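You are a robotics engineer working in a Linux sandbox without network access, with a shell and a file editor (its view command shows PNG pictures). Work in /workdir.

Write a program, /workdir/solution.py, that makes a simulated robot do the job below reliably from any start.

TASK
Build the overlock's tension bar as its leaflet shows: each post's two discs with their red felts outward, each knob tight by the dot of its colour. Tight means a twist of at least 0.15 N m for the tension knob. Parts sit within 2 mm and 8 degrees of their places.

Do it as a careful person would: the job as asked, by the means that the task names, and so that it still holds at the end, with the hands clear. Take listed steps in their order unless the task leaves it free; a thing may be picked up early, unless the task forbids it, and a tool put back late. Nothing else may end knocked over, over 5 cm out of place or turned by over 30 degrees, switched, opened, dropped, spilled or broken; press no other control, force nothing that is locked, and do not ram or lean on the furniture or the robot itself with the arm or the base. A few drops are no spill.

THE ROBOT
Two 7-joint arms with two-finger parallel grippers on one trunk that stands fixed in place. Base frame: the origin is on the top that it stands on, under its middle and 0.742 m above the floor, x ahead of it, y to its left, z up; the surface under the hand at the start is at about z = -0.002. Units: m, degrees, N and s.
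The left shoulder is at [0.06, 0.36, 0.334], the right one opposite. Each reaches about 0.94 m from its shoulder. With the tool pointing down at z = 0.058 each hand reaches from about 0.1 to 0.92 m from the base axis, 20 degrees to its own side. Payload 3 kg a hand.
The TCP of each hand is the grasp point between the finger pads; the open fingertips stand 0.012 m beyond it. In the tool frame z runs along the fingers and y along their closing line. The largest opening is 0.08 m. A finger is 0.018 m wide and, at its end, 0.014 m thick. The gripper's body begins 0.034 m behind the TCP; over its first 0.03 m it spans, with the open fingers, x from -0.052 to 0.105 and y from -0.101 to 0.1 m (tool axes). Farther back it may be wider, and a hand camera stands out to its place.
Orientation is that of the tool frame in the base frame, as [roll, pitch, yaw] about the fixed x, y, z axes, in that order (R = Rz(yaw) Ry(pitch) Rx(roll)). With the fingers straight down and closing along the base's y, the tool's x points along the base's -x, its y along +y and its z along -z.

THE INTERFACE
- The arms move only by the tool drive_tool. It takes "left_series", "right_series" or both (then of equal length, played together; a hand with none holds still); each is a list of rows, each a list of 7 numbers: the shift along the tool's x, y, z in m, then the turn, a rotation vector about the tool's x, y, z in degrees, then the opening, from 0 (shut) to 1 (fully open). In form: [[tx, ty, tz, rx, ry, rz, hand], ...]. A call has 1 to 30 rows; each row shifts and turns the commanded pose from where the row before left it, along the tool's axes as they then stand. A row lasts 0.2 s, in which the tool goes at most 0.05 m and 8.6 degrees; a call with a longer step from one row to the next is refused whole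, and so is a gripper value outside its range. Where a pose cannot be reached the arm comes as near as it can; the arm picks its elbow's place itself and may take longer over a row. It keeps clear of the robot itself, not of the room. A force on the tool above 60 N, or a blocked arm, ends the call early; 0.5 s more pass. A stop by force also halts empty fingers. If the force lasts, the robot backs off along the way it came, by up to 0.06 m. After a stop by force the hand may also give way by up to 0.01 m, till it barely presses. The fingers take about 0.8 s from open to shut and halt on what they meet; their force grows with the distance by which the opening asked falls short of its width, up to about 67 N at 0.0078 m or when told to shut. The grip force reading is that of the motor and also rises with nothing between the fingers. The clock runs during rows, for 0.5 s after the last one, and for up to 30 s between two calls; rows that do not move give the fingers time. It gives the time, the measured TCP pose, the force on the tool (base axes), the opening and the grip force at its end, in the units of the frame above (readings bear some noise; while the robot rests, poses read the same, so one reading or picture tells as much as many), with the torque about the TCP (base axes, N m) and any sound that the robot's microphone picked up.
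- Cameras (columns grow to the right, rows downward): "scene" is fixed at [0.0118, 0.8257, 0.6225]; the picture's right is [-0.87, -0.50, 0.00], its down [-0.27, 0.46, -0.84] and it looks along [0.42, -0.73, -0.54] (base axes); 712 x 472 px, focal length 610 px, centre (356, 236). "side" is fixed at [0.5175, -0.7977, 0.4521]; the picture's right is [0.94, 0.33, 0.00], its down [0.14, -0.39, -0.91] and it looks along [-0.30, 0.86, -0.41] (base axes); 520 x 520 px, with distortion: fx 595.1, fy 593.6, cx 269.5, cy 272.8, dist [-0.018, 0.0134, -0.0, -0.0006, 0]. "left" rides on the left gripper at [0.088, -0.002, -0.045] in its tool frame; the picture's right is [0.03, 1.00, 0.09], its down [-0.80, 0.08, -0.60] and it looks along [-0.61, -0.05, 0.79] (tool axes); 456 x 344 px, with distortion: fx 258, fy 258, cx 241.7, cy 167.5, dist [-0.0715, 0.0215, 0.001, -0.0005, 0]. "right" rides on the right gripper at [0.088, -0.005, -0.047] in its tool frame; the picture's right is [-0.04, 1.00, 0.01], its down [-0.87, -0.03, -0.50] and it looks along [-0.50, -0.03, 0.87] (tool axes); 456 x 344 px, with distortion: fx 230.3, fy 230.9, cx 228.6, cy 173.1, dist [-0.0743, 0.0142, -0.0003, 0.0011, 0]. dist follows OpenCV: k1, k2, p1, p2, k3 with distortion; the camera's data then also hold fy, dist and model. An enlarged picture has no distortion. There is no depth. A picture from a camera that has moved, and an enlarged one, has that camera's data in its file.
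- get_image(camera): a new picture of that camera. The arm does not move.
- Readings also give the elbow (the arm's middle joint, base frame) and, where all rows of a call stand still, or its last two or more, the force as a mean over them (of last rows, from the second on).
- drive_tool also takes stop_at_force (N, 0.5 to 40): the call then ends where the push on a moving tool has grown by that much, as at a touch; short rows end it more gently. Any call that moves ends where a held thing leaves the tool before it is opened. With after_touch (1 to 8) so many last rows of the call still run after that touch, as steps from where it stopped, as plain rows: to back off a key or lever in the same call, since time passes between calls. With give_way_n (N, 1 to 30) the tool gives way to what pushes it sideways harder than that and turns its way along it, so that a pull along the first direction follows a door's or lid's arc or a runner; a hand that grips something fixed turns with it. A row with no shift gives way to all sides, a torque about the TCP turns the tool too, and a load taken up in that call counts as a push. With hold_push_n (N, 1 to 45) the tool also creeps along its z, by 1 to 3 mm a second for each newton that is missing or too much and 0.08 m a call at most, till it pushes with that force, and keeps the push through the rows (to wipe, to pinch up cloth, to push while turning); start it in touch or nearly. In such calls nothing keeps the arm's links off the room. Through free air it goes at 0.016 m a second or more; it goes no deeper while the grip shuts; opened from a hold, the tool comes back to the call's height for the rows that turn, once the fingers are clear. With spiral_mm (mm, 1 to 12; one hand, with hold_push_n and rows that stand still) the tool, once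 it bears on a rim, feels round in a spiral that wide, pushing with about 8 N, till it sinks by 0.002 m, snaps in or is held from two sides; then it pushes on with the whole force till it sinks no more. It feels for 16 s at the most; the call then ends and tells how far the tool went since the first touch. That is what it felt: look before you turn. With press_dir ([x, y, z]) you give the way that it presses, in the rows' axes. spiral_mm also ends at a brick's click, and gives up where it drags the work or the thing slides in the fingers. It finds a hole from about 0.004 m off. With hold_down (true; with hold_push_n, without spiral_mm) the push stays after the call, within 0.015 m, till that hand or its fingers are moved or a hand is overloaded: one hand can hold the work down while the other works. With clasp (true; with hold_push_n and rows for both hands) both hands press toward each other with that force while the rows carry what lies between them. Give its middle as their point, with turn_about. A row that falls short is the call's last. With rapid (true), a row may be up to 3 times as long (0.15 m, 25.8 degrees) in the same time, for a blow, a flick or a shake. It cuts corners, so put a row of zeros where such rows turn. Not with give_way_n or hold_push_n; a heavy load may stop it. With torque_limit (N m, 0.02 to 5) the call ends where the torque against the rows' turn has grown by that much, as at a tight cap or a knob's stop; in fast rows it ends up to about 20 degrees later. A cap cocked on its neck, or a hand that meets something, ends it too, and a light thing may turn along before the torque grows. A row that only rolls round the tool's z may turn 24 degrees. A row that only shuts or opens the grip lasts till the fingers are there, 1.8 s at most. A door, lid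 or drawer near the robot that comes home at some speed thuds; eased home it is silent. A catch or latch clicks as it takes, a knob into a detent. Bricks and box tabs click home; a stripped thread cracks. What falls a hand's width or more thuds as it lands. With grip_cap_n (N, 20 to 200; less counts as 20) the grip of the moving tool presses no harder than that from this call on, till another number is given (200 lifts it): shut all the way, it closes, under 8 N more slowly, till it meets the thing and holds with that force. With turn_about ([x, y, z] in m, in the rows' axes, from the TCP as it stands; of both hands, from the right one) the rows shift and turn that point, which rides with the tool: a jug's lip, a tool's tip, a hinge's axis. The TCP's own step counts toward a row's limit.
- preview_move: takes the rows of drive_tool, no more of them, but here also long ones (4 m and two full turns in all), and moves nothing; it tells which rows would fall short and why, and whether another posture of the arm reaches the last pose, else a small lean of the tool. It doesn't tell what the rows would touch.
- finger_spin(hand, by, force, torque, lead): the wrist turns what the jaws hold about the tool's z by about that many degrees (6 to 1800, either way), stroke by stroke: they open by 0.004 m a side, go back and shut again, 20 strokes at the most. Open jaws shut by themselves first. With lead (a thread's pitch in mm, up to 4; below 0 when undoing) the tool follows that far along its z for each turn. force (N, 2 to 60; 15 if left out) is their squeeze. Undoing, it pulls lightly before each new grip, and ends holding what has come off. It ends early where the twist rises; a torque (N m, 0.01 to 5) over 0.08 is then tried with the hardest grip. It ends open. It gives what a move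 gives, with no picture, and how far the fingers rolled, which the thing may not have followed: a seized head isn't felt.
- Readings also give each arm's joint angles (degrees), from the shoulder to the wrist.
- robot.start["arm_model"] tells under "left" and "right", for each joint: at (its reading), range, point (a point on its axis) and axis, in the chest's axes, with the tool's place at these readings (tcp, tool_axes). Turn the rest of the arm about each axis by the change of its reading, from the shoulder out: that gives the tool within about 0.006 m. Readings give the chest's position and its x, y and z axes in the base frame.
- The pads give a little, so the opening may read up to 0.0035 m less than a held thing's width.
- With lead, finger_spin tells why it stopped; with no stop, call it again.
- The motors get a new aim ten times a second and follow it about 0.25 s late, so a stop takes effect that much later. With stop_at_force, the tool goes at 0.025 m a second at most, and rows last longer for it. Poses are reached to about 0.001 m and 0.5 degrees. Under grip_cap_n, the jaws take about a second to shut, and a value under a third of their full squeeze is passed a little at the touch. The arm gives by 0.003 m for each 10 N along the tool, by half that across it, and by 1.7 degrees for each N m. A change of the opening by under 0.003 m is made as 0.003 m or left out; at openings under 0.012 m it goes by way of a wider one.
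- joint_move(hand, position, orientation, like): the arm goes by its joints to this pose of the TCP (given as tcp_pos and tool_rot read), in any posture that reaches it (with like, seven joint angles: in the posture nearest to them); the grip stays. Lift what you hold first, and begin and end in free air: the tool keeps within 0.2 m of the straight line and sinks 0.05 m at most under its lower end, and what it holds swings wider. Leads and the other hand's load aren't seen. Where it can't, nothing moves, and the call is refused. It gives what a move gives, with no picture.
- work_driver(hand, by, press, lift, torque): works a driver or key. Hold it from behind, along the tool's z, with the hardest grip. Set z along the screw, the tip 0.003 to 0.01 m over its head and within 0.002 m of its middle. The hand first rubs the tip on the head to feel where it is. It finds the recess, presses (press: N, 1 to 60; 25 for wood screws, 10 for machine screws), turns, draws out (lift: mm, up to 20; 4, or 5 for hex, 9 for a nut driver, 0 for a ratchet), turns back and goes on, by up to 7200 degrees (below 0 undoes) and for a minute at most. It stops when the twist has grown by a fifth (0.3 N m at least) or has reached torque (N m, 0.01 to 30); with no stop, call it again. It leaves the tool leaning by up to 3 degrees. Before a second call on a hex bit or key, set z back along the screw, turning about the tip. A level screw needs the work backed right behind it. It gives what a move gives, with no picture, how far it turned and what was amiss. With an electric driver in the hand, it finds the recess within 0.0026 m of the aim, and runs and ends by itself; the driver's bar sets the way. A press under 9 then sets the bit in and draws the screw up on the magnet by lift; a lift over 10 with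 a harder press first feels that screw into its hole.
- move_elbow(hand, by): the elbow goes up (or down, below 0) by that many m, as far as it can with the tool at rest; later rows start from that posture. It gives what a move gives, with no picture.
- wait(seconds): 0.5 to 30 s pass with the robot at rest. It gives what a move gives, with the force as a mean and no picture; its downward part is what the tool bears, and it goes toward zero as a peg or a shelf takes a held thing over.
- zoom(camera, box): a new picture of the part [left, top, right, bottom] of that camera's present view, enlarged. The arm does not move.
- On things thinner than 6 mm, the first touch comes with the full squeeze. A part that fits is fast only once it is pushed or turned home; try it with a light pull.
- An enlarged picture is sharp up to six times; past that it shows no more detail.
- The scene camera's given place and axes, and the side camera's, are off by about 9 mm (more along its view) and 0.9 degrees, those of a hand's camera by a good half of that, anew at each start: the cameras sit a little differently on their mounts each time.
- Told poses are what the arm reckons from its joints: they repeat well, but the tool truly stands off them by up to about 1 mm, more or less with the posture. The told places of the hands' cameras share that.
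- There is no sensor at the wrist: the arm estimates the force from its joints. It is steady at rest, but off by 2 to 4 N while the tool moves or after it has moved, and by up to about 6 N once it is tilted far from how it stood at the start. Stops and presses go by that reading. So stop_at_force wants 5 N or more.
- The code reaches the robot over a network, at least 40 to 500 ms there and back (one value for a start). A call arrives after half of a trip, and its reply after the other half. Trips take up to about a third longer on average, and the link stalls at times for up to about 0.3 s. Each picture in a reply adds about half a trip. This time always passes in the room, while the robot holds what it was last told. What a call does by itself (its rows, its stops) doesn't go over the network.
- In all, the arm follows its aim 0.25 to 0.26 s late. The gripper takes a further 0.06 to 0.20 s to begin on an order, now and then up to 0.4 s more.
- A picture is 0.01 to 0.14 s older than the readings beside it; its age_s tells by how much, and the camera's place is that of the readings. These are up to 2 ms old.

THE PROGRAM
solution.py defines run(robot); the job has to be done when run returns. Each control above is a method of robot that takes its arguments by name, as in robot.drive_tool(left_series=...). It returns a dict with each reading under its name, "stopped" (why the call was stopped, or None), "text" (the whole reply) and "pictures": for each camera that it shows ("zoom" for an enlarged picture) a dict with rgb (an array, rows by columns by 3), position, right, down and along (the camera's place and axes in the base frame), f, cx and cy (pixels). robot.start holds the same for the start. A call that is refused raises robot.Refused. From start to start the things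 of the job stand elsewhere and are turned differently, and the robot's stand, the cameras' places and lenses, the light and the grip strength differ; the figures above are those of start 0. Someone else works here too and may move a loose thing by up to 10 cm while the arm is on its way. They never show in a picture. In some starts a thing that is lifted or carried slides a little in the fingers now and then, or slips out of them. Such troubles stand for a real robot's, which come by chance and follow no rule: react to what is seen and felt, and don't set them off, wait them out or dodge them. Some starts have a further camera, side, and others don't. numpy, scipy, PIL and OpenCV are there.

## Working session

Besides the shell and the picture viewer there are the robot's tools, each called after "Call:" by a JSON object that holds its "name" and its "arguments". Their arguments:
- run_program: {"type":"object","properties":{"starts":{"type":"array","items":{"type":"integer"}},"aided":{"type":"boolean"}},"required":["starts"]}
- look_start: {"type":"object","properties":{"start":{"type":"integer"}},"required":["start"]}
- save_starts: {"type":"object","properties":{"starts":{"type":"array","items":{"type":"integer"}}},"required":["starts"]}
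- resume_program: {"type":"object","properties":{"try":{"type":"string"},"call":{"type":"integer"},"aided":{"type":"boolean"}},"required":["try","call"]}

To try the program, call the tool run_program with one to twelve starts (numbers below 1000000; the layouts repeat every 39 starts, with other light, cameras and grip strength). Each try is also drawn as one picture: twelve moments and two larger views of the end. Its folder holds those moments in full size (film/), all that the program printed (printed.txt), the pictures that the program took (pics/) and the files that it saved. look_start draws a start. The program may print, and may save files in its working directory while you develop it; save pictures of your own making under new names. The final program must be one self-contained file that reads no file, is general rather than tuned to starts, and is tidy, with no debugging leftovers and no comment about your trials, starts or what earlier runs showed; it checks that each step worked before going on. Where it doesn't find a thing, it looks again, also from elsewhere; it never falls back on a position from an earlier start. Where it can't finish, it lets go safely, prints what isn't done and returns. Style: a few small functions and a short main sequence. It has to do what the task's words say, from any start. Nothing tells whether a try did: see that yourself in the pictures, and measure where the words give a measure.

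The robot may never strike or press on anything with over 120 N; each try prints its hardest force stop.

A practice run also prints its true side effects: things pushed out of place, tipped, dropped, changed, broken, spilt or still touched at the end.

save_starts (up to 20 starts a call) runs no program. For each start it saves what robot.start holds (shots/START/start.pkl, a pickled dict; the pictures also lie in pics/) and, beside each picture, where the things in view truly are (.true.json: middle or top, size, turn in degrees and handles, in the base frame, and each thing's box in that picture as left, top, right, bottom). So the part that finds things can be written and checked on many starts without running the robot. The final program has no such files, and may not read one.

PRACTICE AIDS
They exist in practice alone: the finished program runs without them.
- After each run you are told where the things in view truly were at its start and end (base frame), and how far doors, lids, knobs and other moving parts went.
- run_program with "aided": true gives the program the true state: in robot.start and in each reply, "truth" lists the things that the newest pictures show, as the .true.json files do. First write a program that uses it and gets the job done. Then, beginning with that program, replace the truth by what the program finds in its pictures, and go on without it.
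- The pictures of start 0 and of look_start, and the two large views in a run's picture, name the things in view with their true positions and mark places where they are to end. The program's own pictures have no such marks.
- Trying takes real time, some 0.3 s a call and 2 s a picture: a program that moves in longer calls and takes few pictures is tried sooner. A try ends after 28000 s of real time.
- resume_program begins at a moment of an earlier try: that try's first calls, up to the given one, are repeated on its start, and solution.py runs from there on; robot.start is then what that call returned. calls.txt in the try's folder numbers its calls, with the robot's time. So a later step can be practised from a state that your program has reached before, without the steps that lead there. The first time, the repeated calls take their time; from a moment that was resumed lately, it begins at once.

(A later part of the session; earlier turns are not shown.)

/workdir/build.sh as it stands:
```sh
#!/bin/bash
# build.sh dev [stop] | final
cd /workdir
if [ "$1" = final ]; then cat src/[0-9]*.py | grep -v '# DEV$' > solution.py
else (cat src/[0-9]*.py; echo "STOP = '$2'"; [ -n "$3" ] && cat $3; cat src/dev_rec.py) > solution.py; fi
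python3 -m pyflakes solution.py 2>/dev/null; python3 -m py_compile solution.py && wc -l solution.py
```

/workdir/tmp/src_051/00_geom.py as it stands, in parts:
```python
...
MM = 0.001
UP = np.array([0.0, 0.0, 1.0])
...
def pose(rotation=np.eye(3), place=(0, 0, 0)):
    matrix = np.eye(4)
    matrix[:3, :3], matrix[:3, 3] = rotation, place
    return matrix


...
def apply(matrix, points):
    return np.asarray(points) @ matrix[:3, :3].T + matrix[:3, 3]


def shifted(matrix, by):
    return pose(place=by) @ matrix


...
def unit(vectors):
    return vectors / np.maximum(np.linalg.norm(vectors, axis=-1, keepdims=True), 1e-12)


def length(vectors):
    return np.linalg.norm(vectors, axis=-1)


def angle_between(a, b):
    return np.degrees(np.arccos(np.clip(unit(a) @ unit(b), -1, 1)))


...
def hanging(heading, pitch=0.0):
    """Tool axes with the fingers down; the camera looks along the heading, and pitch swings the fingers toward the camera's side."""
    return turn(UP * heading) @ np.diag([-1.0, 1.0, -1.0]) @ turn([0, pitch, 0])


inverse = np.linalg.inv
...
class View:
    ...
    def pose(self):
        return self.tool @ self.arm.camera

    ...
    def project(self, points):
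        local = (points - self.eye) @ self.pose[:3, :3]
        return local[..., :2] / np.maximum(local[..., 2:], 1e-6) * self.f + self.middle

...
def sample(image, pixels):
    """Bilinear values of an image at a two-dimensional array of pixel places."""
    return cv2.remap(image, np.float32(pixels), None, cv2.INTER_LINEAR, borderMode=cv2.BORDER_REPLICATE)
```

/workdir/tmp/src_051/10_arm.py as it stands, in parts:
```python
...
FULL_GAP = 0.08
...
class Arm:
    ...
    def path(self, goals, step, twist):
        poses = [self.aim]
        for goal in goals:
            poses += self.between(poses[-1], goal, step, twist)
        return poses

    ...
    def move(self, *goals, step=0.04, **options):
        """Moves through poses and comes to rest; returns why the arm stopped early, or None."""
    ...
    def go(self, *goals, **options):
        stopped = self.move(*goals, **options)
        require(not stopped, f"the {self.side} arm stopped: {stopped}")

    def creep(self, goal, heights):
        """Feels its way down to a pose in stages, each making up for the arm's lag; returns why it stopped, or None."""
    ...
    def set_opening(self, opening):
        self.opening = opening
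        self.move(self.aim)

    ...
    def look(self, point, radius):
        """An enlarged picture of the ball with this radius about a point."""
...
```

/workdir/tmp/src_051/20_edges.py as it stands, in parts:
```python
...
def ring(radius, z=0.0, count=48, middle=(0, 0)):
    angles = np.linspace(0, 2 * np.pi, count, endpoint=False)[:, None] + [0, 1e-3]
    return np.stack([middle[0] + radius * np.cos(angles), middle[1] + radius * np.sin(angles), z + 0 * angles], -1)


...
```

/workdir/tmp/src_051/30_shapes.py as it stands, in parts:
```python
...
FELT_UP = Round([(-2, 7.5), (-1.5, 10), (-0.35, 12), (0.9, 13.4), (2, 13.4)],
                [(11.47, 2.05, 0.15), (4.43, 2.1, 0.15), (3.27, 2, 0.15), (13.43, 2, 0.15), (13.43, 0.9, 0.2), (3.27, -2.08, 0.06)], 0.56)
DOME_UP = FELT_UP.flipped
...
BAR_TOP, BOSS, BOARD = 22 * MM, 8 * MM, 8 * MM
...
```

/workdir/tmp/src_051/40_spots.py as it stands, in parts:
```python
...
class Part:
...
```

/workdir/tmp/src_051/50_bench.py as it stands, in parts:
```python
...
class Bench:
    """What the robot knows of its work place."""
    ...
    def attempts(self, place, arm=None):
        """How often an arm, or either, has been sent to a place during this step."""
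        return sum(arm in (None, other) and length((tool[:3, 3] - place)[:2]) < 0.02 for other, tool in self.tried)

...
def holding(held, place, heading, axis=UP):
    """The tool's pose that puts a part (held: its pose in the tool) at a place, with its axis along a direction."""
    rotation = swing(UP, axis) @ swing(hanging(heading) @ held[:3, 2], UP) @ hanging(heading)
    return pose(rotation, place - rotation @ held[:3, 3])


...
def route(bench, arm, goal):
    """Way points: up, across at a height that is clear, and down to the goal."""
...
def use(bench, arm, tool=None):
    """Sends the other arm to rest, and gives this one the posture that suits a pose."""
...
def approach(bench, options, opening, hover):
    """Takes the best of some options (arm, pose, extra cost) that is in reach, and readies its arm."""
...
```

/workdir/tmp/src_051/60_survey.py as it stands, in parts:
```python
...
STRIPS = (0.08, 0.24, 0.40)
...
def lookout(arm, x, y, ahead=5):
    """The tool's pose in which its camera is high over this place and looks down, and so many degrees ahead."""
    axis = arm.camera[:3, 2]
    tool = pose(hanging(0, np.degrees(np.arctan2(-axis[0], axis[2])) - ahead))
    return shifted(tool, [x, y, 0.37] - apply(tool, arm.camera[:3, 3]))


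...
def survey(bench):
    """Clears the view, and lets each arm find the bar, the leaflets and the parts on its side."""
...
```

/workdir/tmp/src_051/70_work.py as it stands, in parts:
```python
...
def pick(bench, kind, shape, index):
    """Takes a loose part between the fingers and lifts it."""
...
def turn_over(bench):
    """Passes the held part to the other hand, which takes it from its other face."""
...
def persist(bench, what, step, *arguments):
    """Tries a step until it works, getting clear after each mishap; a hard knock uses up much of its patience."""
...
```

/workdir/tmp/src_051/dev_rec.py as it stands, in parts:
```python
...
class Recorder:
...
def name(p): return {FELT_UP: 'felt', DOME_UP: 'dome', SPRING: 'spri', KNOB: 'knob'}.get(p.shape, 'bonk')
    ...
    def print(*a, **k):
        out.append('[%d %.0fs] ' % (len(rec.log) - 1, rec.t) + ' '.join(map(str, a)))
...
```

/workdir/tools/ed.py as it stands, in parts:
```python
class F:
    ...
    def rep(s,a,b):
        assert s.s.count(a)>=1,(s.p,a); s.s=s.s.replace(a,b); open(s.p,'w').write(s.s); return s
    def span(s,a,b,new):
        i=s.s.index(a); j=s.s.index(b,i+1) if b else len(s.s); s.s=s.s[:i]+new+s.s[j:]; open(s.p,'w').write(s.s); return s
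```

View /workdir/tmp/a.png

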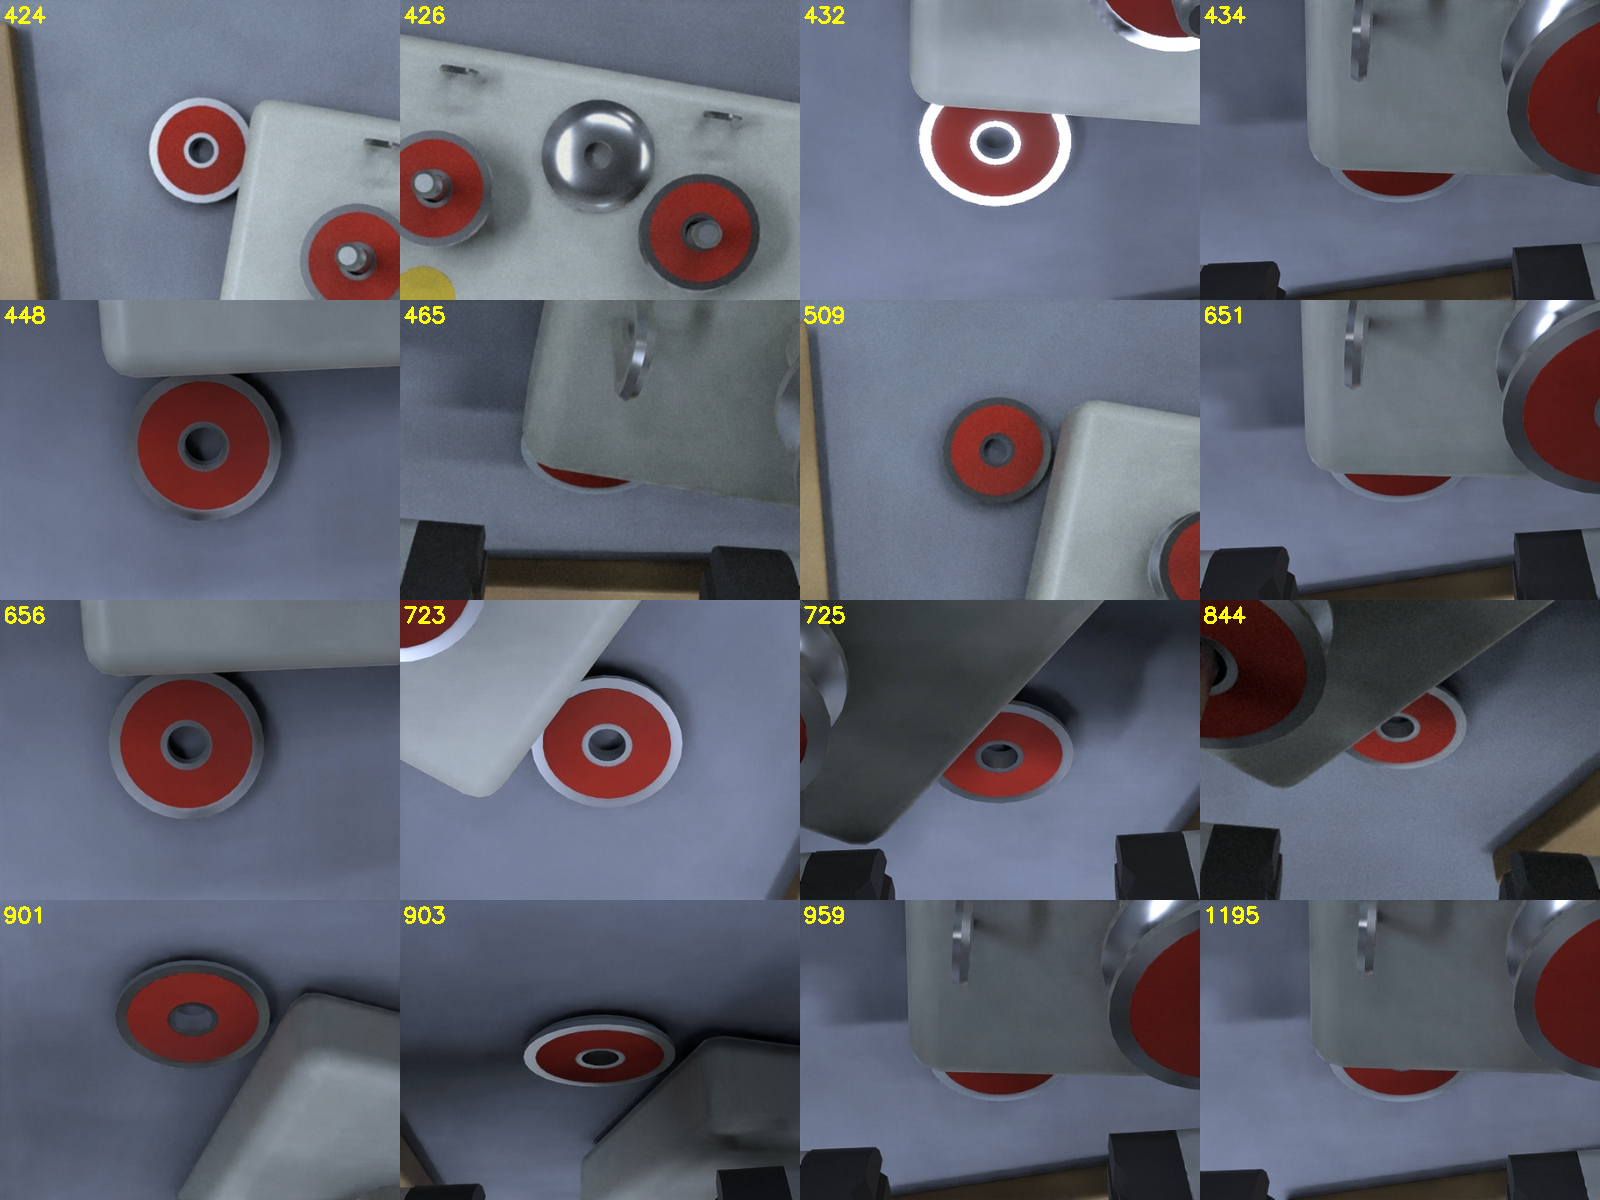

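```bash
cd /workdir && grep "CAL\|fingers " runs/051_start123/out.txt | cut -c1-200; awk '{n=substr($1,2)+0} n>=112 && n<=205 && !/spot/' runs/051_start123/out.txt | sed 's/stopped in row.*along as th//; s/  */ /g' | cut -c1-170 | grep -v "creep [95]"
```

```text
[36 37s]   fingers [-0.18  0.38  0.63] ax [-0. -0.] 0.99
[36 37s] CAL left [-0.9745 -3.2232 -1.9271] [ 0.0383 -0.5722  0.0857] [258.89 -83.93  17.76] ax [-0.  0.] [5.0151 5.0257 4.9146]
[85 89s]   fingers [0.02 0.16 0.18] ax [-0. -0.] 0.99
[85 89s] CAL right [-2.592   2.3022  9.8568] [-0.0184  0.1797  0.2792] [260.22 -84.77  17.89] ax [-0.2  0.2] [5.1338 5.1571 5.0475]
[567 786s]    spin left [351.6 -80.6  64.4] [  -0.7   42.8   54.1  126.4  -57.6   41.1 -191.9] fingers rolled: 720.0 strokes: 5
[571 840s]    spin left [351.9 -77.   62.3] [  -1.2   43.2   54.4  126.8  -58.8   41.4 -191.6] fingers rolled: 720.0 strokes: 5
[575 900s]    spin left [351.8 -75.2  60.4] [ 24.3  28.7  28.6 130.6 -29.9  26.6 -40.1] fingers rolled: 594.0 strokes: 6 stopped: the twist at the wrist rose to the torque asked for
[627 1032s]    spin left [289.7 -77.9  64.7] [ 29.4  24.9  29.3 135.8 -28.6  26.1 -40.2] fingers rolled: 720.0 strokes: 6
[633 1088s]    spin left [290.1 -80.7  62.6] [ 28.1  25.9  30.5 135.3 -32.5  25.9 -37.9] fingers rolled: 720.0 strokes: 6
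[637 1141s]    spin left [290.4 -77.9  59.8] [ 22.7  27.6  34.8 135.4 -34.8  26.1 -53.2] fingers rolled: 591.0 strokes: 6 stopped: the twist at the wrist rose to the torque asked for
[687 1244s]    spin left [228.9 -82.   63.7] [   3.2   40.2   59.   136.4  -62.8   38.5 -188.2] fingers rolled: 720.0 strokes: 5
[691 1298s]    spin left [229.2 -79.9  61.3] [   2.8   40.4   58.7  136.9  -63.7   37.7 -188.4] fingers rolled: 720.0 strokes: 5
[695 1359s]    spin left [229.2 -78.   59.6] [ 28.1  24.9  35.2 140.  -38.3  24.1 -43.3] fingers rolled: 594.0 strokes: 6 stopped: the twist at the wrist rose to the torque asked for
[739 1468s]    spin left [167.7 -76.4  62.5] [ 30.4  23.2  38.9 144.  -39.9  22.  -46. ] fingers rolled: 720.0 strokes: 6
[745 1526s]    spin left [167.8 -83.6  62.2] [ 30.1  24.4  39.6 142.4 -41.7  23.4 -45.1] fingers rolled: 720.0 strokes: 6
[749 1578s]    spin left [169.8 -78.5  60.3] [ 26.7  25.4  42.1 142.7 -44.8  24.4 -58.3] fingers rolled: 600.0 strokes: 6 stopped: the twist at the wrist rose to the torque asked for
[112 128s] seen disc [363.21 237.54 14.78] ax [0.2 0.3] 0.87
[112 128s] part [363.45 236.67 15.51] ax [-0.4 1.3] TRUE tension disc 0 [ 1.5 -1.3 1.5]
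[113 130s] creep 14 [0.15 0.13 0.09]
[114 133s] creep 0 [-0.45 0.53 -0.01]
[115 135s] gap 24.5 [ 30.5 56.8 37.5 93.6 -45.2 46. -16.5]
[117 137s] held [ 0.11 -0.11 4.24] ax [ 0.1 -0.7] 0.88 on bar [-113.22 -317.59 26.77] ax [-0.8 -0.2]
[118 137s] option right cost 1.6 (best 1.6) reach 0.40 lean 1 room 4.3 [ 0.4041 43.5096 0.0346 91.8516]
[122 141s] bar [-0.6121 -0.4129 -0.3447] [259.59 -85.22 17.6 ] ax [0. 0.1] yaw -178.2 0.90
[123 141s] held [ 0.33 -0.07 4.13] ax [-0.8 -0.9] 0.78 on bar [-94.27 0.1 58.73] ax [-0.2 -0.9]
[126 146s] held [ 0.43 -0.06 4.08] ax [-0.9 -0.9] 0.75 on bar [-92.68 0.18 44.97] ax [ 0.1 -0.1]
[127 148s] creep 2 [ 0.68 -0.19 -0.03]
[128 149s] settle [-0.32 0.61 2.07]
[129 150s] settle [-0.32 -0.39 1.87]
[130 152s] settle [-0.32 -0.39 1.87]
[131 153s] settle [0.18 0.31 1.57]
[132 154s] stop: stopped in row 4 (right hand): the force on the tool changed by as much as was asked; the commanded pose now lies on the row's line, as far along as t [3
[133 154s] held [ 0.54 -0.05 4.01] ax [-1.2 -1. ] 0.71 on bar [-93.79 -0.57 40.53] ax [ 0. -0.4]
[134 156s] stop: stopped in row 2 (right hand): the force on the tool changed by as much as was asked; the commanded pose now lies on the row's line, as far along as t [3
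[134 156s] down [ 0.88 0.91 27.97]
[134 156s] poke failed 0
[138 160s] held [0.33 0.07 4.04] ax [-1.3 -1.1] 0.75 on bar [-92.33 0.14 45.51] ax [-0.2 0. ]
[139 162s] creep 2 [-0.15 -0.06 -0.49]
[140 163s] stop: stopped in row 4 (right hand): the force on the tool changed by as much as was asked; the commanded pose now lies on the row's line, as far along as t [3
[141 163s] held [0.42 0.02 3.99] ax [-1.6 -1.2] 0.72 on bar [-94.01 -0.71 40.56] ax [-0.3 -0.3]
[142 165s] stop: stopped in row 2 (right hand): the force on the tool changed by as much as was asked; the commanded pose now lies on the row's line, as far along as t [3
[142 165s] down [ 0.55 0.94 27.81]
[142 165s] poke failed 0
[146 169s] held [ 0.38 -0.01 3.92] ax [-2. -1.4] 0.75 on bar [-92.84 0.47 45.43] ax [ 0. -0.1]
[147 171s] creep 2 [ 0.01 -0.17 -0.07]
[148 172s] stop: stopped in row 4 (right hand): the force on the tool changed by as much as was asked; the commanded pose now lies on the row's line, as far along as t [3
[149 172s] held [0.45 0.03 3.88] ax [-1.8 -1.5] 0.69 on bar [-93.65 1.77 40.56] ax [-0.1 0.1]
[150 175s] stop: stopped in row 2 (right hand): the force on the tool changed by as much as was asked; the commanded pose now lies on the row's line, as far along as t [3
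[150 175s] down [ 0.71 -0.37 27.83]
[150 175s] poke failed -1.2
[154 179s] held [ 0.49 -0.04 3.81] ax [-0.5 -2.2] 0.76 on bar [-93.23 -1.31 45.33] ax [-0.8 1.4]
[155 181s] creep 2 [-0.22 0.22 0.54]
[156 182s] stop: stopped in row 4 (right hand): the force on the tool changed by as much as was asked; the commanded pose now lies on the row's line, as far along as t [3
[157 182s] held [ 0.57 -0.03 3.77] ax [-1. -2.2] 0.72 on bar [-93. -1.56 40.48] ax [ 0.2 -0.2]
[158 184s] stop: stopped in row 2 (right hand): the force on the tool changed by as much as was asked; the commanded pose now lies on the row's line, as far along as t [3
[158 184s] down [-0.12 0.52 27.94]
[158 184s] poke failed 1.2
[162 188s] held [ 0.5 -0.05 3.76] ax [-0.9 -2.2] 0.74 on bar [-93.2 1.98 45.29] ax [ 0.2 -0.1]
[163 190s] creep 2 [-0.93 -0.86 -0.01]
[164 191s] settle [-0.13 0.34 1.69]
[165 192s] settle [-0.13 0.34 1.79]
[166 193s] settle [-0.13 0.34 1.79]
[167 194s] settle [ 0.17 -0.46 1.19]
[168 196s] stop: stopped in row 3 (right hand): the force on the tool changed by as much as was asked; the commanded pose now lies on the row's line, as far along as t [3
[169 196s] held [ 0.48 -0.03 3.73] ax [-1. -2.4] 0.72 on bar [-93.45 2.76 40.42] ax [ 0. -0.2]
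[170 198s] stop: stopped in row 2 (right hand): the force on the tool changed by as much as was asked; the commanded pose now lies on the row's line, as far along as t [3
[170 198s] down [ 0.87 0.04 27.79]
[170 198s] poke failed -2.4
[174 202s] held [ 0.5 -0.07 3.67] ax [-0.8 -2.8] 0.74 on bar [-93.16 -2.53 44.89] ax [-0.4 -0. ]
[175 203s] creep 2 [-0.03 0.04 0.59]
[176 205s] stop: stopped in row 5 (right hand): the force on the tool changed by as much as was asked; the commanded pose now lies on the row's line, as far along as t [3
[177 205s] held [ 0.58 -0.04 3.63] ax [-1.2 -2.7] 0.70 on bar [-93.14 -2.85 40.42] ax [-0.3 -0.4]
[178 208s] stop: stopped in row 2 (right hand): the force on the tool changed by as much as was asked; the commanded pose now lies on the row's line, as far along as t [3
[178 208s] down [ 0.67 0.74 27.89]
[178 208s] poke failed 2.4
[179 209s] the lower disc on the yellow post: it does not go over the post
[180 211s] MOUNT disc 0 dome
[183 215s] option right cost 3.5 (best 3.5) reach 0.39 lean 3 room 2.6 [ 0.4032 43.5688 0.0337 136.8178]
[187 218s] bar [0.0688 0.6565 0.137 ] [259.79 -84.65 17.44] ax [-0.2 0.1] yaw -178.1 0.90
[188 218s] held [ 0.43 -0.13 3.58] ax [-0.2 -2. ] 0.89 on bar [-92.48 1. 59.94] ax [-0.5 1.2]
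[191 223s] held [ 0.36 -0.14 3.64] ax [-0.3 -1.9] 0.91 on bar [-93.09 -0.18 45.28] ax [-0.2 0.1]
[192 225s] creep 2 [-1.1 -0.13 -0.02]
[193 226s] settle [0.3 0.17 1.98]
[195 228s] held [ 0.01 -0.14 3.81] ax [-0.3 -1.9] 0.88 on bar [-93.15 -0.42 37.51] ax [-0.1 0.1]
[196 231s] down [ 0.2 0.07 -0.72]
[199 234s] on post disc [-0.54 -0.23 10.25] ax [0.6 0.1] 0.82
[199 234s] MOUNT disc 1 dome
[201 241s] option left cost 1.2 (best 1.2) reach 0.32 lean 0 room 8.7 [ 0.321 -3.6462 0.0174 -45. ]
[203 245s] seen disc [379.72 340.01 14.59] ax [-0.2 -0.2] 0.90
[205 247s] seen disc [379.71 339.69 14.56] ax [-0.4 0.3] 0.83
[205 247s] part [379.54 340.05 14.87] ax [ 0.1 -0. ] TRUE tension disc 0 [-0.5 0.1 0.9]
```

```bash
cd /workdir && grep "CAL\|fingers " runs/051_start132/out.txt | head -4 | cut -c1-200; awk '{n=substr($1,2)+0} n>=208 && n<=270 && !/spot/' runs/051_start132/out.txt | sed 's/stopped in row.*along as th//; s/  */ /g' | cut -c1-170 | grep -v "creep [95]"
```

```text
[36 34s]   fingers [-0.14 -0.12 -0.55] ax [-0. -0.] 0.97
[36 34s] CAL left [4.0239 0.4985 4.4854] [-0.0463  0.1983  0.1059] [299.45 -25.14  13.61] ax [0. 0.] [5.1202 5.1813 5.2362]
[90 90s]   fingers [0.2  0.15 0.06] ax [-0.  0.] 0.88
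[90 90s] CAL right [-6.0519 -4.1605 10.365 ] [0.3597 0.2346 0.1771] [299.46 -24.89  14.28] ax [ 0. -0.] [5.2504 5.3125 5.3373]
[209 251s] seen disc [ 398.07 -368.9 11.37] ax [-0.3 0.1] 0.90
[209 251s] part [ 398.27 -368.59 11.08] ax [-0.5 -0.1] TRUE tension disc 0 [0.3 0.4 0.1]
[210 253s] creep 14 [ 0.63 0.69 -0.08]
[211 256s] creep 0 [-0.07 -0.41 0.42]
[212 257s] gap 24.0 [ 6.7 19. 0.7 161. 36.7 -0.3 -89. ]
[214 259s] held [-0.31 -0.06 4.32] ax [ 1.2 -0.2] 0.93 on bar [-328.14 -141.57 25.8 ] ax [-1.3 0.4]
[215 259s] option right cost 1.7 (best 1.7) reach 0.49 lean 1 room 4.6 [ 0.4956 59.5693 0.0311 172.7148]
[219 265s] bar [ 0.2829 0.3085 -0.0611] [299.42 -24.77 14.38] ax [0. 0.1] yaw 82.8 0.82
[220 265s] held [-0.47 -0.01 4.45] ax [ 0.7 -0. ] 0.88 on bar [93.73 -2.45 59.43] ax [-0.3 0.4]
[223 270s] held [-0.49 -0.03 4.47] ax [0.8 0. ] 0.86 on bar [92.55 0.58 45.61] ax [-0. -0.1]
[224 271s] creep 2 [ 0.57 0.02 -0.09]
[225 272s] settle [-0.33 -0.18 1.71]
[226 273s] settle [0.17 0.22 1.21]
[227 275s] stop: stopped in row 4 (right hand): the force on the tool changed by as much as was asked; the commanded pose now lies on the row's line, as far along as t [3
[228 275s] held [-0.31 -0.04 4.36] ax [0.6 0.1] 0.92 on bar [93.36 -0.31 39.01] ax [-0.2 0.1]
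[229 277s] stop: stopped in row 2 (right hand): the force on the tool changed by as much as was asked; the commanded pose now lies on the row's line, as far along as t [3
[229 277s] down [ 0.17 0.32 26.21]
[229 277s] poke failed 0
[233 280s] held [-0.58 -0.03 4.49] ax [ 0.8 -0.1] 0.85 on bar [92.77 0.49 45.18] ax [ 0.1 -0.1]
[234 282s] creep 2 [ 0.49 0.34 -0.42]
[235 283s] settle [-0.41 -0.06 1.68]
[236 284s] settle [-0.41 -0.06 1.68]
[237 286s] settle [0.59 0.24 1.48]
[238 287s] settle [0.59 0.24 1.48]
[239 288s] stop: stopped in row 4 (right hand): the force on the tool changed by as much as was asked; the commanded pose now lies on the row's line, as far along as t [3
[240 288s] held [-0.34 -0.04 4.38] ax [0.6 0.1] 0.93 on bar [93.48 -0.36 39.1 ] ax [-0.2 0.1]
[241 290s] stop: stopped in row 2 (right hand): the force on the tool changed by as much as was asked; the commanded pose now lies on the row's line, as far along as t [3
[241 290s] down [ 0.19 0.34 26.28]
[241 290s] poke failed 0
[245 294s] held [-0.54 -0.05 4.47] ax [ 0.8 -0. ] 0.86 on bar [92.18 -1.04 44.61] ax [ 0. -0.1]
[246 296s] creep 2 [-0.56 0.21 0.21]
[247 297s] settle [-0.46 0.21 2.31]
[248 298s] settle [0.54 0.41 2.31]
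[249 299s] settle [-0.56 0.01 1.11]
[250 300s] settle [ 0.84 -0.49 1.31]
[251 302s] stop: stopped in row 4 (right hand): the force on the tool changed by as much as was asked; the commanded pose now lies on the row's line, as far along as t [3
[252 302s] held [-0.35 -0.13 4.33] ax [ 1. -0.] 0.82 on bar [93.31 -2.4 39.85] ax [ 0. -0.3]
[253 304s] stop: stopped in row 2 (right hand): the force on the tool changed by as much as was asked; the commanded pose now lies on the row's line, as far along as t [3
[253 304s] down [ 1.24 0.41 27.21]
[253 304s] poke failed -1.2
[257 308s] held [-0.47 -0.07 4.38] ax [ 1.2 -0. ] 0.86 on bar [92.49 0.72 44.79] ax [-0.2 -0.1]
[258 309s] creep 2 [ 0.22 0.41 -0.21]
[259 310s] settle [0.22 0.31 1.89]
[260 312s] settle [-0.18 0.01 1.79]
[261 314s] stop: stopped in row 5 (right hand): the force on the tool changed by as much as was asked; the commanded pose now lies on the row's line, as far along as t [3
[262 314s] held [-0.27 -0.02 4.27] ax [1. 0.1] 0.96 on bar [93. 0.79 39. ] ax [-0.3 0.1]
[263 316s] down [ 0.22 -0.09 -0.41]
[266 320s] on post disc [ 0.01 -0.08 9.95] ax [-0.3 0. ] 0.83
[266 320s] MOUNT disc 0 felt
[268 327s] option left cost 0.9 (best 0.9) reach 0.66 lean 0 room 34.8 [ 0.6551 -61.1763 0.015 -105. ]
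[270 334s] seen disc [ 376.25 -213.84 11.38] ax [ 0.2 -0.2] 0.89
```

```bash
cd /workdir && cat tools/ed.py tmp/exp_drop2.py tmp/exp_common2.py
```

```text
class F:
    def __init__(s,n):
        import glob; s.p=glob.glob('/workdir/src/'+n+'*')[0]; s.s=open(s.p).read()
    def rep(s,a,b):
        assert s.s.count(a)>=1,(s.p,a); s.s=s.s.replace(a,b); open(s.p,'w').write(s.s); return s
    def span(s,a,b,new):
        i=s.s.index(a); j=s.s.index(b,i+1) if b else len(s.s); s.s=s.s[:i]+new+s.s[j:]; open(s.p,'w').write(s.s); return s
def spill(bench, kind, shape, place, heading, pitch, flip=False):
    print("SPILL", kind, pitch, flip)
    if not bench.held: pick(bench, kind, shape, 1)
    if flip and bench.held.shape is shape: turn_over(bench)
    arm = bench.arm; untuck(bench, arm)
    place = np.array(place); heading = bearing_of(place - arm.base) + heading * arm.sign
    arm.go(*route(bench, arm, pose(hanging(heading), raised(pose(place=place), 0.19)[:3, 3])), pose(hanging(heading, pitch), raised(pose(place=place), 0.19)[:3, 3]), pose(hanging(heading, pitch), place))
    arm.set_opening(0.04); bench.held = None
    arm.go(raised(arm.aim, 0.19), pose(hanging(heading), raised(arm.aim, 0.19)[:3, 3]))
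def free_places(bench):
    obs = bench.obstacles(bench.arms[0]); obs = obs[obs[:, 2] < 0.1][:, :2]; out = []
    grid = np.array([(x, y) for x in np.arange(0.24, 0.45, 0.01) for y in np.arange(-0.22, 0.22, 0.01)])
    n, o = bench.leaflets
    for _ in range(6):
        d = np.minimum(length(grid[:, None] - obs).min(1), grid @ n[:2] - o - 0.03)
        out.append(grid[d.argmax()]); obs = np.r_[obs, out]
    return out
def run(robot):
    bench = Bench(robot); survey(bench); P = free_places(bench); print("PLACES", P)
    jobs = [("black spring", SPRING, [*P[0], 0.19], -70, -75), ("yellow knob", KNOB, [*P[1], 0.19], -70, -78), ("disc", DOME_UP, [*P[2], 0.08], 0, 0), ("disc", FELT_UP, [*P[3], 0.08], 0, 0),
            ("white spring", SPRING, [*P[4], 0.19], -70, -80), ("red knob", KNOB, [*P[5], 0.19], -70, -70)]
    for job in jobs:
        try: spill(bench, *job)
        except Trouble as t: print("!", t); withdraw(bench); leave(bench)
    print("SPILT")
    for y in (0.24, 0.08, -0.08, -0.24): scan(bench, 0.3, y)
    bench.keepers = [p for p in bench.parts if min(length(p.place[:2] - q) for q in P[:6]) < 0.04]
    for p in bench.parts: p.score = 1 if p in bench.keepers else 0.01
    for kind, shape, i in (("disc", DOME_UP, 0), ("disc", FELT_UP, 0), ("black spring", SPRING, 0), ("white spring", SPRING, 1), ("yellow knob", KNOB, 0), ("red knob", KNOB, 1)):
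        try: persist(bench, "the " + kind, mount, kind, shape, i)
        except Trouble as t: print("!", t); leave(bench)
    global slide_on
    old = slide_on
    def slide_on(bench, mouth, depth):
        arm = bench.arm; out = []
        for k in range(40):
            arm.creep(mouth, (2 * MM,))
            st = arm.move(shifted(arm.aim, UP * (mouth[2, 3] - 3 * MM - arm.place[2])), step=1.5 * MM, stop_at_force=20, **({"grip_cap_n": 25} if k >= 20 else {}))
            out.append('%s%.0f' % ('' if not st else '!!' if 'limit' in st else '!', bench.robot.last[arm.side + '_wrist_force'][2]))
            arm.move(raised(arm.aim, mouth[2, 3] + 4 * MM), step=0.003)
        print("POKES", arm.joints, *out)
        return old(bench, mouth, depth)
    persist(bench, "the knob", mount, "green knob", KNOB, 2)
    leave(bench); print("DONE")

def fmt(P): return '%s ax %s'%((P[:3,3]*1000).round(2),np.degrees(np.arcsin(P[:2,2])).round(1))
def extra(robot): return " ".join(l for l in robot.last["text"].split("\n") if not l.startswith(("left","right","chest","truth","t:"))).replace("(the readings are from after the stop); the commanded pose is now the measured one","").replace("; the commanded pose now lies on the row's line, as far along as the tool got","")
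def say(a,what): print(what,a.side[0],a.place*1000,'F',a.force,'T',a.torque,'gap %.1f'%(a.gap*1000),extra(a.robot)[:400])
def still(a,n,**kw):
    a.drive([[0.0]*6+[a.opening/FULL_GAP]]*n,**kw); a.aim=a.pose
def held(a,shape,H):
    v=a.look((a.pose@H)[:3,3],0.017); P,s=catch(shape,v.tool@H,v,[1,1,3,4,4,1]); H=inverse(v.tool)@P; print('  held',fmt(H),'%.2f'%s); return H
def grab(a,shape,P,h,depth):
    a.opening=2*shape.radius+0.008
    for dz in (0.10,0.03):
        a.move(pose(hanging(h),P[:3,3]+UP*(depth+dz))); v=a.look(P[:3,3],0.02); P,s=catch(shape,P,v,[2,2,1,3,3,1]); print('  seen',fmt(P),'%.2f'%s)
    T=pose(hanging(h),P[:3,3]+UP*depth); a.move(T,step=0.005,stop_at_force=8); H=inverse(a.pose)@P; H[1,3]=0
    a.set_opening(0); say(a,'shut'); a.move(shifted(T,UP*0.01),step=0.005,rest=0); a.move(shifted(T,UP*0.1))
    return held(a,shape,H)
def barfit(a,i):
    sh=BarShape(); v=a.look(top(a,i)-UP*0.015,0.04); v2=a.look(top(a,i),0.015)
    a.B,s=fit(sh,a.B,[v,v2],[2,2,.3,.05,.05,1],reaches=(3,2,1,.6,.4,.35)); print('  bar',top(a,i)*1000,'%.2f'%s)
def above(a,shape,H,i,h):
    def tool(z):
        R=hanging(h); ax=R@H[:3,2]; R=swing(ax*np.sign(ax[2]),UP)@R
        return pose(R,top(a,i)+UP*(z+shape.half)-R@H[:3,3])
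    a.move(tool(0.05),tool(0.018)); barfit(a,i); H=held(a,shape,H)
    a.move(tool(0.002),step=0.008); settle(a,tool(0.002)); return H,tool
def thread(a,shape,H,i,h,seat):
    H,tool=above(a,shape,H,i,h)
    a.move(shifted(a.aim,-UP*0.008),step=0.002,stop_at_force=6); say(a,'enter'); held(a,shape,H)
    a.move(shifted(a.aim,UP*(tool(seat-0.0383)[2,3]-a.place[2])),step=0.005,stop_at_force=6); say(a,'down'); held(a,shape,H)
    a.set_opening(2*shape.radius+0.008); a.move(tool(0.03)); v=a.look(top(a,i)-UP*0.025,0.025)
    P,s=catch(shape,tool(seat-0.0383)@H,v,[.5,.5,3,3,3,1]); print('  lies',fmt(inverse(a.B)@P),s); a.move(tool(0.06))
def say(a,what): print(what,a.side[0],a.place*1000,'h %.0f'%a.polar(a.pose)[3],np.degrees(a.pose[:2,2]).round(1),'F',a.force,'T',a.torque,'gap %.1f'%(a.gap*1000),extra(a.robot)[:300])
def roll(a,by,step=10,dz=0,**kw):
    n=int(abs(by)/step); s=a.drive([[0,0,dz/n,0,0,by/n,a.opening/FULL_GAP]]*n,**kw); say(a,'roll %d'%by); return s
def wait(a,t): a.read(a.robot.wait(seconds=t)); say(a,'wait')
def tell(a):
    a.look(a.place-UP*0.02,0.04); print('   truth',[(t['name'][-4:],t['centre'],t['yaw'],t['tilt']) for t in a.robot.truth if t['name'][-4:] in(' bar','knob')])
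def spin(a,by,**kw):
    s=a.read(a.robot.finger_spin(hand=a.side,by=by,**kw),resync=True); say(a,'spin %s'%kw); a.opening=a.gap
    if a.gap<0.03: a.set_opening(0.036)
    return s
def centre(a,K,h,depth):
    v=a.look(K[:3,3],0.018); K,s=catch(KNOB,K,v,[3,3,1,1,1,1]); print('  knob',fmt(K),'%.2f'%s)
    T=pose(hanging(h),K[:3,3]+UP*depth); a.move(T); settle(a,T); return K
```

```bash
cd /workdir && cat > tmp/e.py <<'EOF'
import sys; sys.path.insert(0,'tools')
from ed import F
F('50').rep('''    def obstacles(self, arm, target=None):''','''    def hides(self, place, arm, tool):
        """Whether the bar's block keeps a place from the camera of a hand in this pose."""
        sight = apply(inverse(self.bar), np.linspace(place, apply(tool, arm.camera[:3, 3]), 100))
        return np.all((sight > BLOCK[0]) & (sight < BLOCK[1]), 1).any()

    def obstacles(self, arm, target=None):''').rep(
'''        top = [(x, y, 0) for x in np.linspace(-128, 128, 27) for y in np.linspace(-43, 35, 9)]
''','''        top = [(x, y, 0) for x in np.linspace(*BLOCK[:, 0] / MM, 27) for y in np.linspace(*BLOCK[:, 1] / MM, 9)]
''').rep('''any(abs(local[:2]) > [0.128, 0.035]))''','''any(abs(local[:2]) > BLOCK[1, :2]))''').rep('local[2] > -2 * MM or','local[2] > BLOCK[1, 2] or')
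F('30').rep('''BAR_TOP, BOSS''','''BLOCK = np.array([[-128, -43, -30], [128, 35, -2]]) * MM
BAR_TOP, BOSS''')
f=F('70')
f.span('def slide_board','def depth_for','''def drag(bench, spot, way, play):
    """Sets the shut fingertips on a flat thing, whose top is within some play of a spot, and slides it along."""
    tools = [pose(hanging(heading, pitch), spot) @ pose(place=[-8 * MM * (pitch < 0), 0, -12 * MM])
             for heading in HEADINGS for pitch in (0, -10, -20)]
    options = [(arm, tool, 0.3 * angle_between(tool[:3, 2], -UP)) for arm in bench.arms for tool in tools]
    tool, arm = approach(bench, options, 0, 0.04), bench.arm
    arm.opening = 0
    arm.go(*route(bench, arm, shifted(tool, UP * 0.04)))
    arm.creep(shifted(tool, UP * -play), (2 * play, 0))
    print("DRAG", spot, way, (arm.place[2] - tool[2, 3]) * 1000, arm.joints)  # DEV
    if arm.place[2] < tool[2, 3] + play:
        arm.move(shifted(arm.aim, UP * -3 * MM), shifted(arm.aim, way - UP * 3 * MM), step=1.5 * MM)
    print("DRAGGED", (arm.place[2] - bench.table) * 1000, bench.robot.last[arm.side + "_wrist_force"])  # DEV
    arm.go(shifted(arm.aim, UP * 0.04), step=0.01)


def slide_board(bench, base):
    """Where a part lies too close to an arm's base to be taken, slides its board out a little."""
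    places = np.array([part.place for part in bench.parts]).reshape(-1, 3) * [1, 1, 0]
    if length(places - base).min(initial=1) > 0.16:
        return
    nearest = places[length(places - base).argmin()]
    way = unit(nearest - base) * min(0.17 - length(nearest - base), 0.035)
    offsets = np.mgrid[-30:31:10, -30:31:10, 0:1].reshape(3, -1).T * MM
    around = places[length(places - nearest) < 0.19].mean(0) + offsets
    spot = around[(np.minimum(length(around[:, None] - places).min(1), 0.04) - 0.3 * length(offsets)).argmax()]
    drag(bench, spot + UP * (bench.table + BOARD), way, 3.5 * MM)
    for y in STRIPS:
        scan(bench, 0.3, y * np.sign(base[1]))


def draw_out(bench, place):
    """Slides a disc that the fingers can't take toward the side where the ground looks plain and nothing is in the way."""
    look_down(bench, 0.3, place[1])
    view, ways = bench.arm.look(place, 0.055), ring(1)[:, 0]
    colours = sample(view.logs, view.project(place + ways * np.arange(18, 50, 3)[:, None, None] * MM))
    unrest = ndimage.gaussian_filter1d(length(colours - np.median(colours[:4], (0, 1))).mean(0), 4, mode="wrap")
    room = length(((place + 0.03 * ways)[:, None] - bench.obstacles(bench.arm, place))[..., :2]).min(1)
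    way = ways[(unrest - 15 * np.minimum(room, 0.08)).argmin()]
    drag(bench, place + (3 * way + 2 * UP) * MM, 0.03 * way, 8 * MM)
    scan(bench, 0.3, place[1])


''')
f.rep('''        options.append((arm, tool, costs[arm] + leaning + np.interp''','''        blind = 3 * bench.hides(part.place, arm, shifted(tool, UP * 0.03))
        options.append((arm, tool, costs[arm] + leaning + blind + np.interp''')
f.rep('''    views.append(bench.arm.look(part.place, 0.026))
''','''    if bench.hides(part.place, bench.arm, bench.arm.pose):
        return
    views.append(bench.arm.look(part.place, 0.026))
''')
f.rep('''    part = find(bench, kind, shape)
    opening = 2''','''    part = find(bench, kind, shape)
    if kind == "disc" and bench.attempts(part.place) % 3 == 2:
        draw_out(bench, part.place)
        part = find(bench, kind, shape)
    opening = 2''')
F('60').rep('''def scan(bench, x, y, width=0.095, least=0.42):
    """Looks down from a place, and lists anew the loose parts on the strip of table that runs under it."""
    use(bench, bench.arms[0 if y > 0 else 1])
    arm = bench.arm
    arm.opening = FULL_GAP
    arm.go(*route(bench, arm, lookout(arm, x, y)))
''','''def look_down(bench, x, y):
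    """Brings the nearer arm's camera high over a place, with the fingers out of its way; returns that arm."""
    arm = bench.arms[0 if y > 0 else 1]
    use(bench, arm)
    arm.opening = FULL_GAP
    arm.go(*route(bench, arm, lookout(arm, x, y)))
    return arm


def scan(bench, x, y, width=0.095, least=0.42):
    """Looks down from a place, and lists anew the loose parts on the strip of table that runs under it."""
    arm = look_down(bench, x, y)
''')
F('70').rep('''    look_down(bench, 0.3, place[1])
    view, ways = bench.arm.look(place, 0.055), ring(1)[:, 0]''','''    view, ways = look_down(bench, 0.3, place[1]).look(place, 0.055), ring(1)[:, 0]''')
EOF
python3 tmp/e.py
cat > tmp/exp_tight.py <<'EOF'

_find, _force = find, []
def find(bench, kind, shape):
    spot = getattr(bench, 'spot', None)
    if spot is None: return _find(bench, kind, shape)
    far = [p for p in bench.parts if p.kind == "disc" and min(length((p.place - q)[:2]) for q in bench.origins) < 0.012]
    for p in far: p.kind = "hidden"
    global scan
    old = scan
    def scan(*a):
        old(*a)
        for p in bench.parts:
            if p.kind == "disc" and min(length((p.place - q)[:2]) for q in bench.origins) < 0.012: p.kind = "hidden"
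    try: return _find(bench, kind, shape)
    finally:
        scan = old
        for p in bench.parts:
            if p.kind == "hidden": p.kind = "disc"
def stage(bench, shape, where):
    bench.spot = None
    if not bench.held: pick(bench, "disc", shape, 1)
    if bench.held.shape is not shape: turn_over(bench)
    arm, held = bench.arm, bench.held
    place, way = where
    start = place - way * 0.03; start[2] = bench.table + 0.0095
    tool = approach(bench, [(arm, holding(held.pose, start, h), 0) for h in HEADINGS], 0.035, 0.03)
    arm.go(*route(bench, arm, shifted(tool, UP * 0.03))); arm.creep(tool, (0.01, 0))
    bench.held = None; arm.set_opening(0.035); arm.move(shifted(arm.aim, UP * 0.04), step=0.01)
    start[2] = bench.table + 0.004
    with suppress(Trouble): drag(bench, start - way * 0.004, way * 0.029, 0.009)
    bench.spot = place
def run(robot):
    bench = Bench(robot); survey(bench)
    rng = np.random.default_rng(int(abs(bench.bar[0, 3]) * 1e7))
    discs = np.array([p.place for p in bench.parts if p.kind == "disc"]); bench.origins = discs
    def candidates(k):
        if k < 3:
            s = rng.choice([-1, 1])
            p, w = (([rng.uniform(-110, 110), -57, 0], [0, 1, 0]), ([rng.uniform(-110, 110), 49, 0], [0, -1, 0]), ([142 * s, rng.uniform(-35, 30), 0], [-s, 0, 0]))[k]
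            return apply(bench.bar, np.array(p) * MM), bench.bar[:3, :3] @ np.array(w, float)
        m = discs.mean(0); v = np.linalg.svd((discs - m) * [1, 1, 0])[2]; s = rng.choice([-1, 1])
        return (m + v[0] * s * 0.122 + v[1] * rng.uniform(-0.05, 0.05), -s * v[0]) if rng.random() < 0.5 else (m + v[1] * s * 0.118 + v[0] * rng.uniform(-0.07, 0.07), -s * v[1])
    def ok(p, w):
        q = p - w * 0.03; n, o = bench.leaflets
        return q[0] > 0.17 and abs(q[1]) < 0.3 and q @ n - o > 0.05 and min(length((q - a.base)[:2]) for a in bench.arms) > 0.19 and min(length((x.place - q)[:2]) for x in bench.parts) > 0.06
    for i, k in enumerate([*rng.permutation(4), *rng.permutation(4)][:7]):
        where = next((c for c in (candidates(k) for _ in range(60)) if ok(*c)), None)
        if where is None: continue
        lying = (DOME_UP, FELT_UP)[int(rng.random() < 0.3)]
        print("X CASE", k, name(Part(lying, 0, 0, 0)), where)
        try:
            persist(bench, "X stage", stage, lying, where)
            persist(bench, "X mount", mount, "disc", DOME_UP if bench.bar_shape.stacks[i % 4] < 0.01 else FELT_UP, i % 4); print("X MOUNTED")
        except Trouble as e: print("X FAIL", e); bench.origins = np.r_[bench.origins, [p.place for p in bench.parts]]
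    persist(bench, "X leave", leave)
EOF
./build.sh dev x tmp/exp_tight.py
```

```text
1596 solution.py
```

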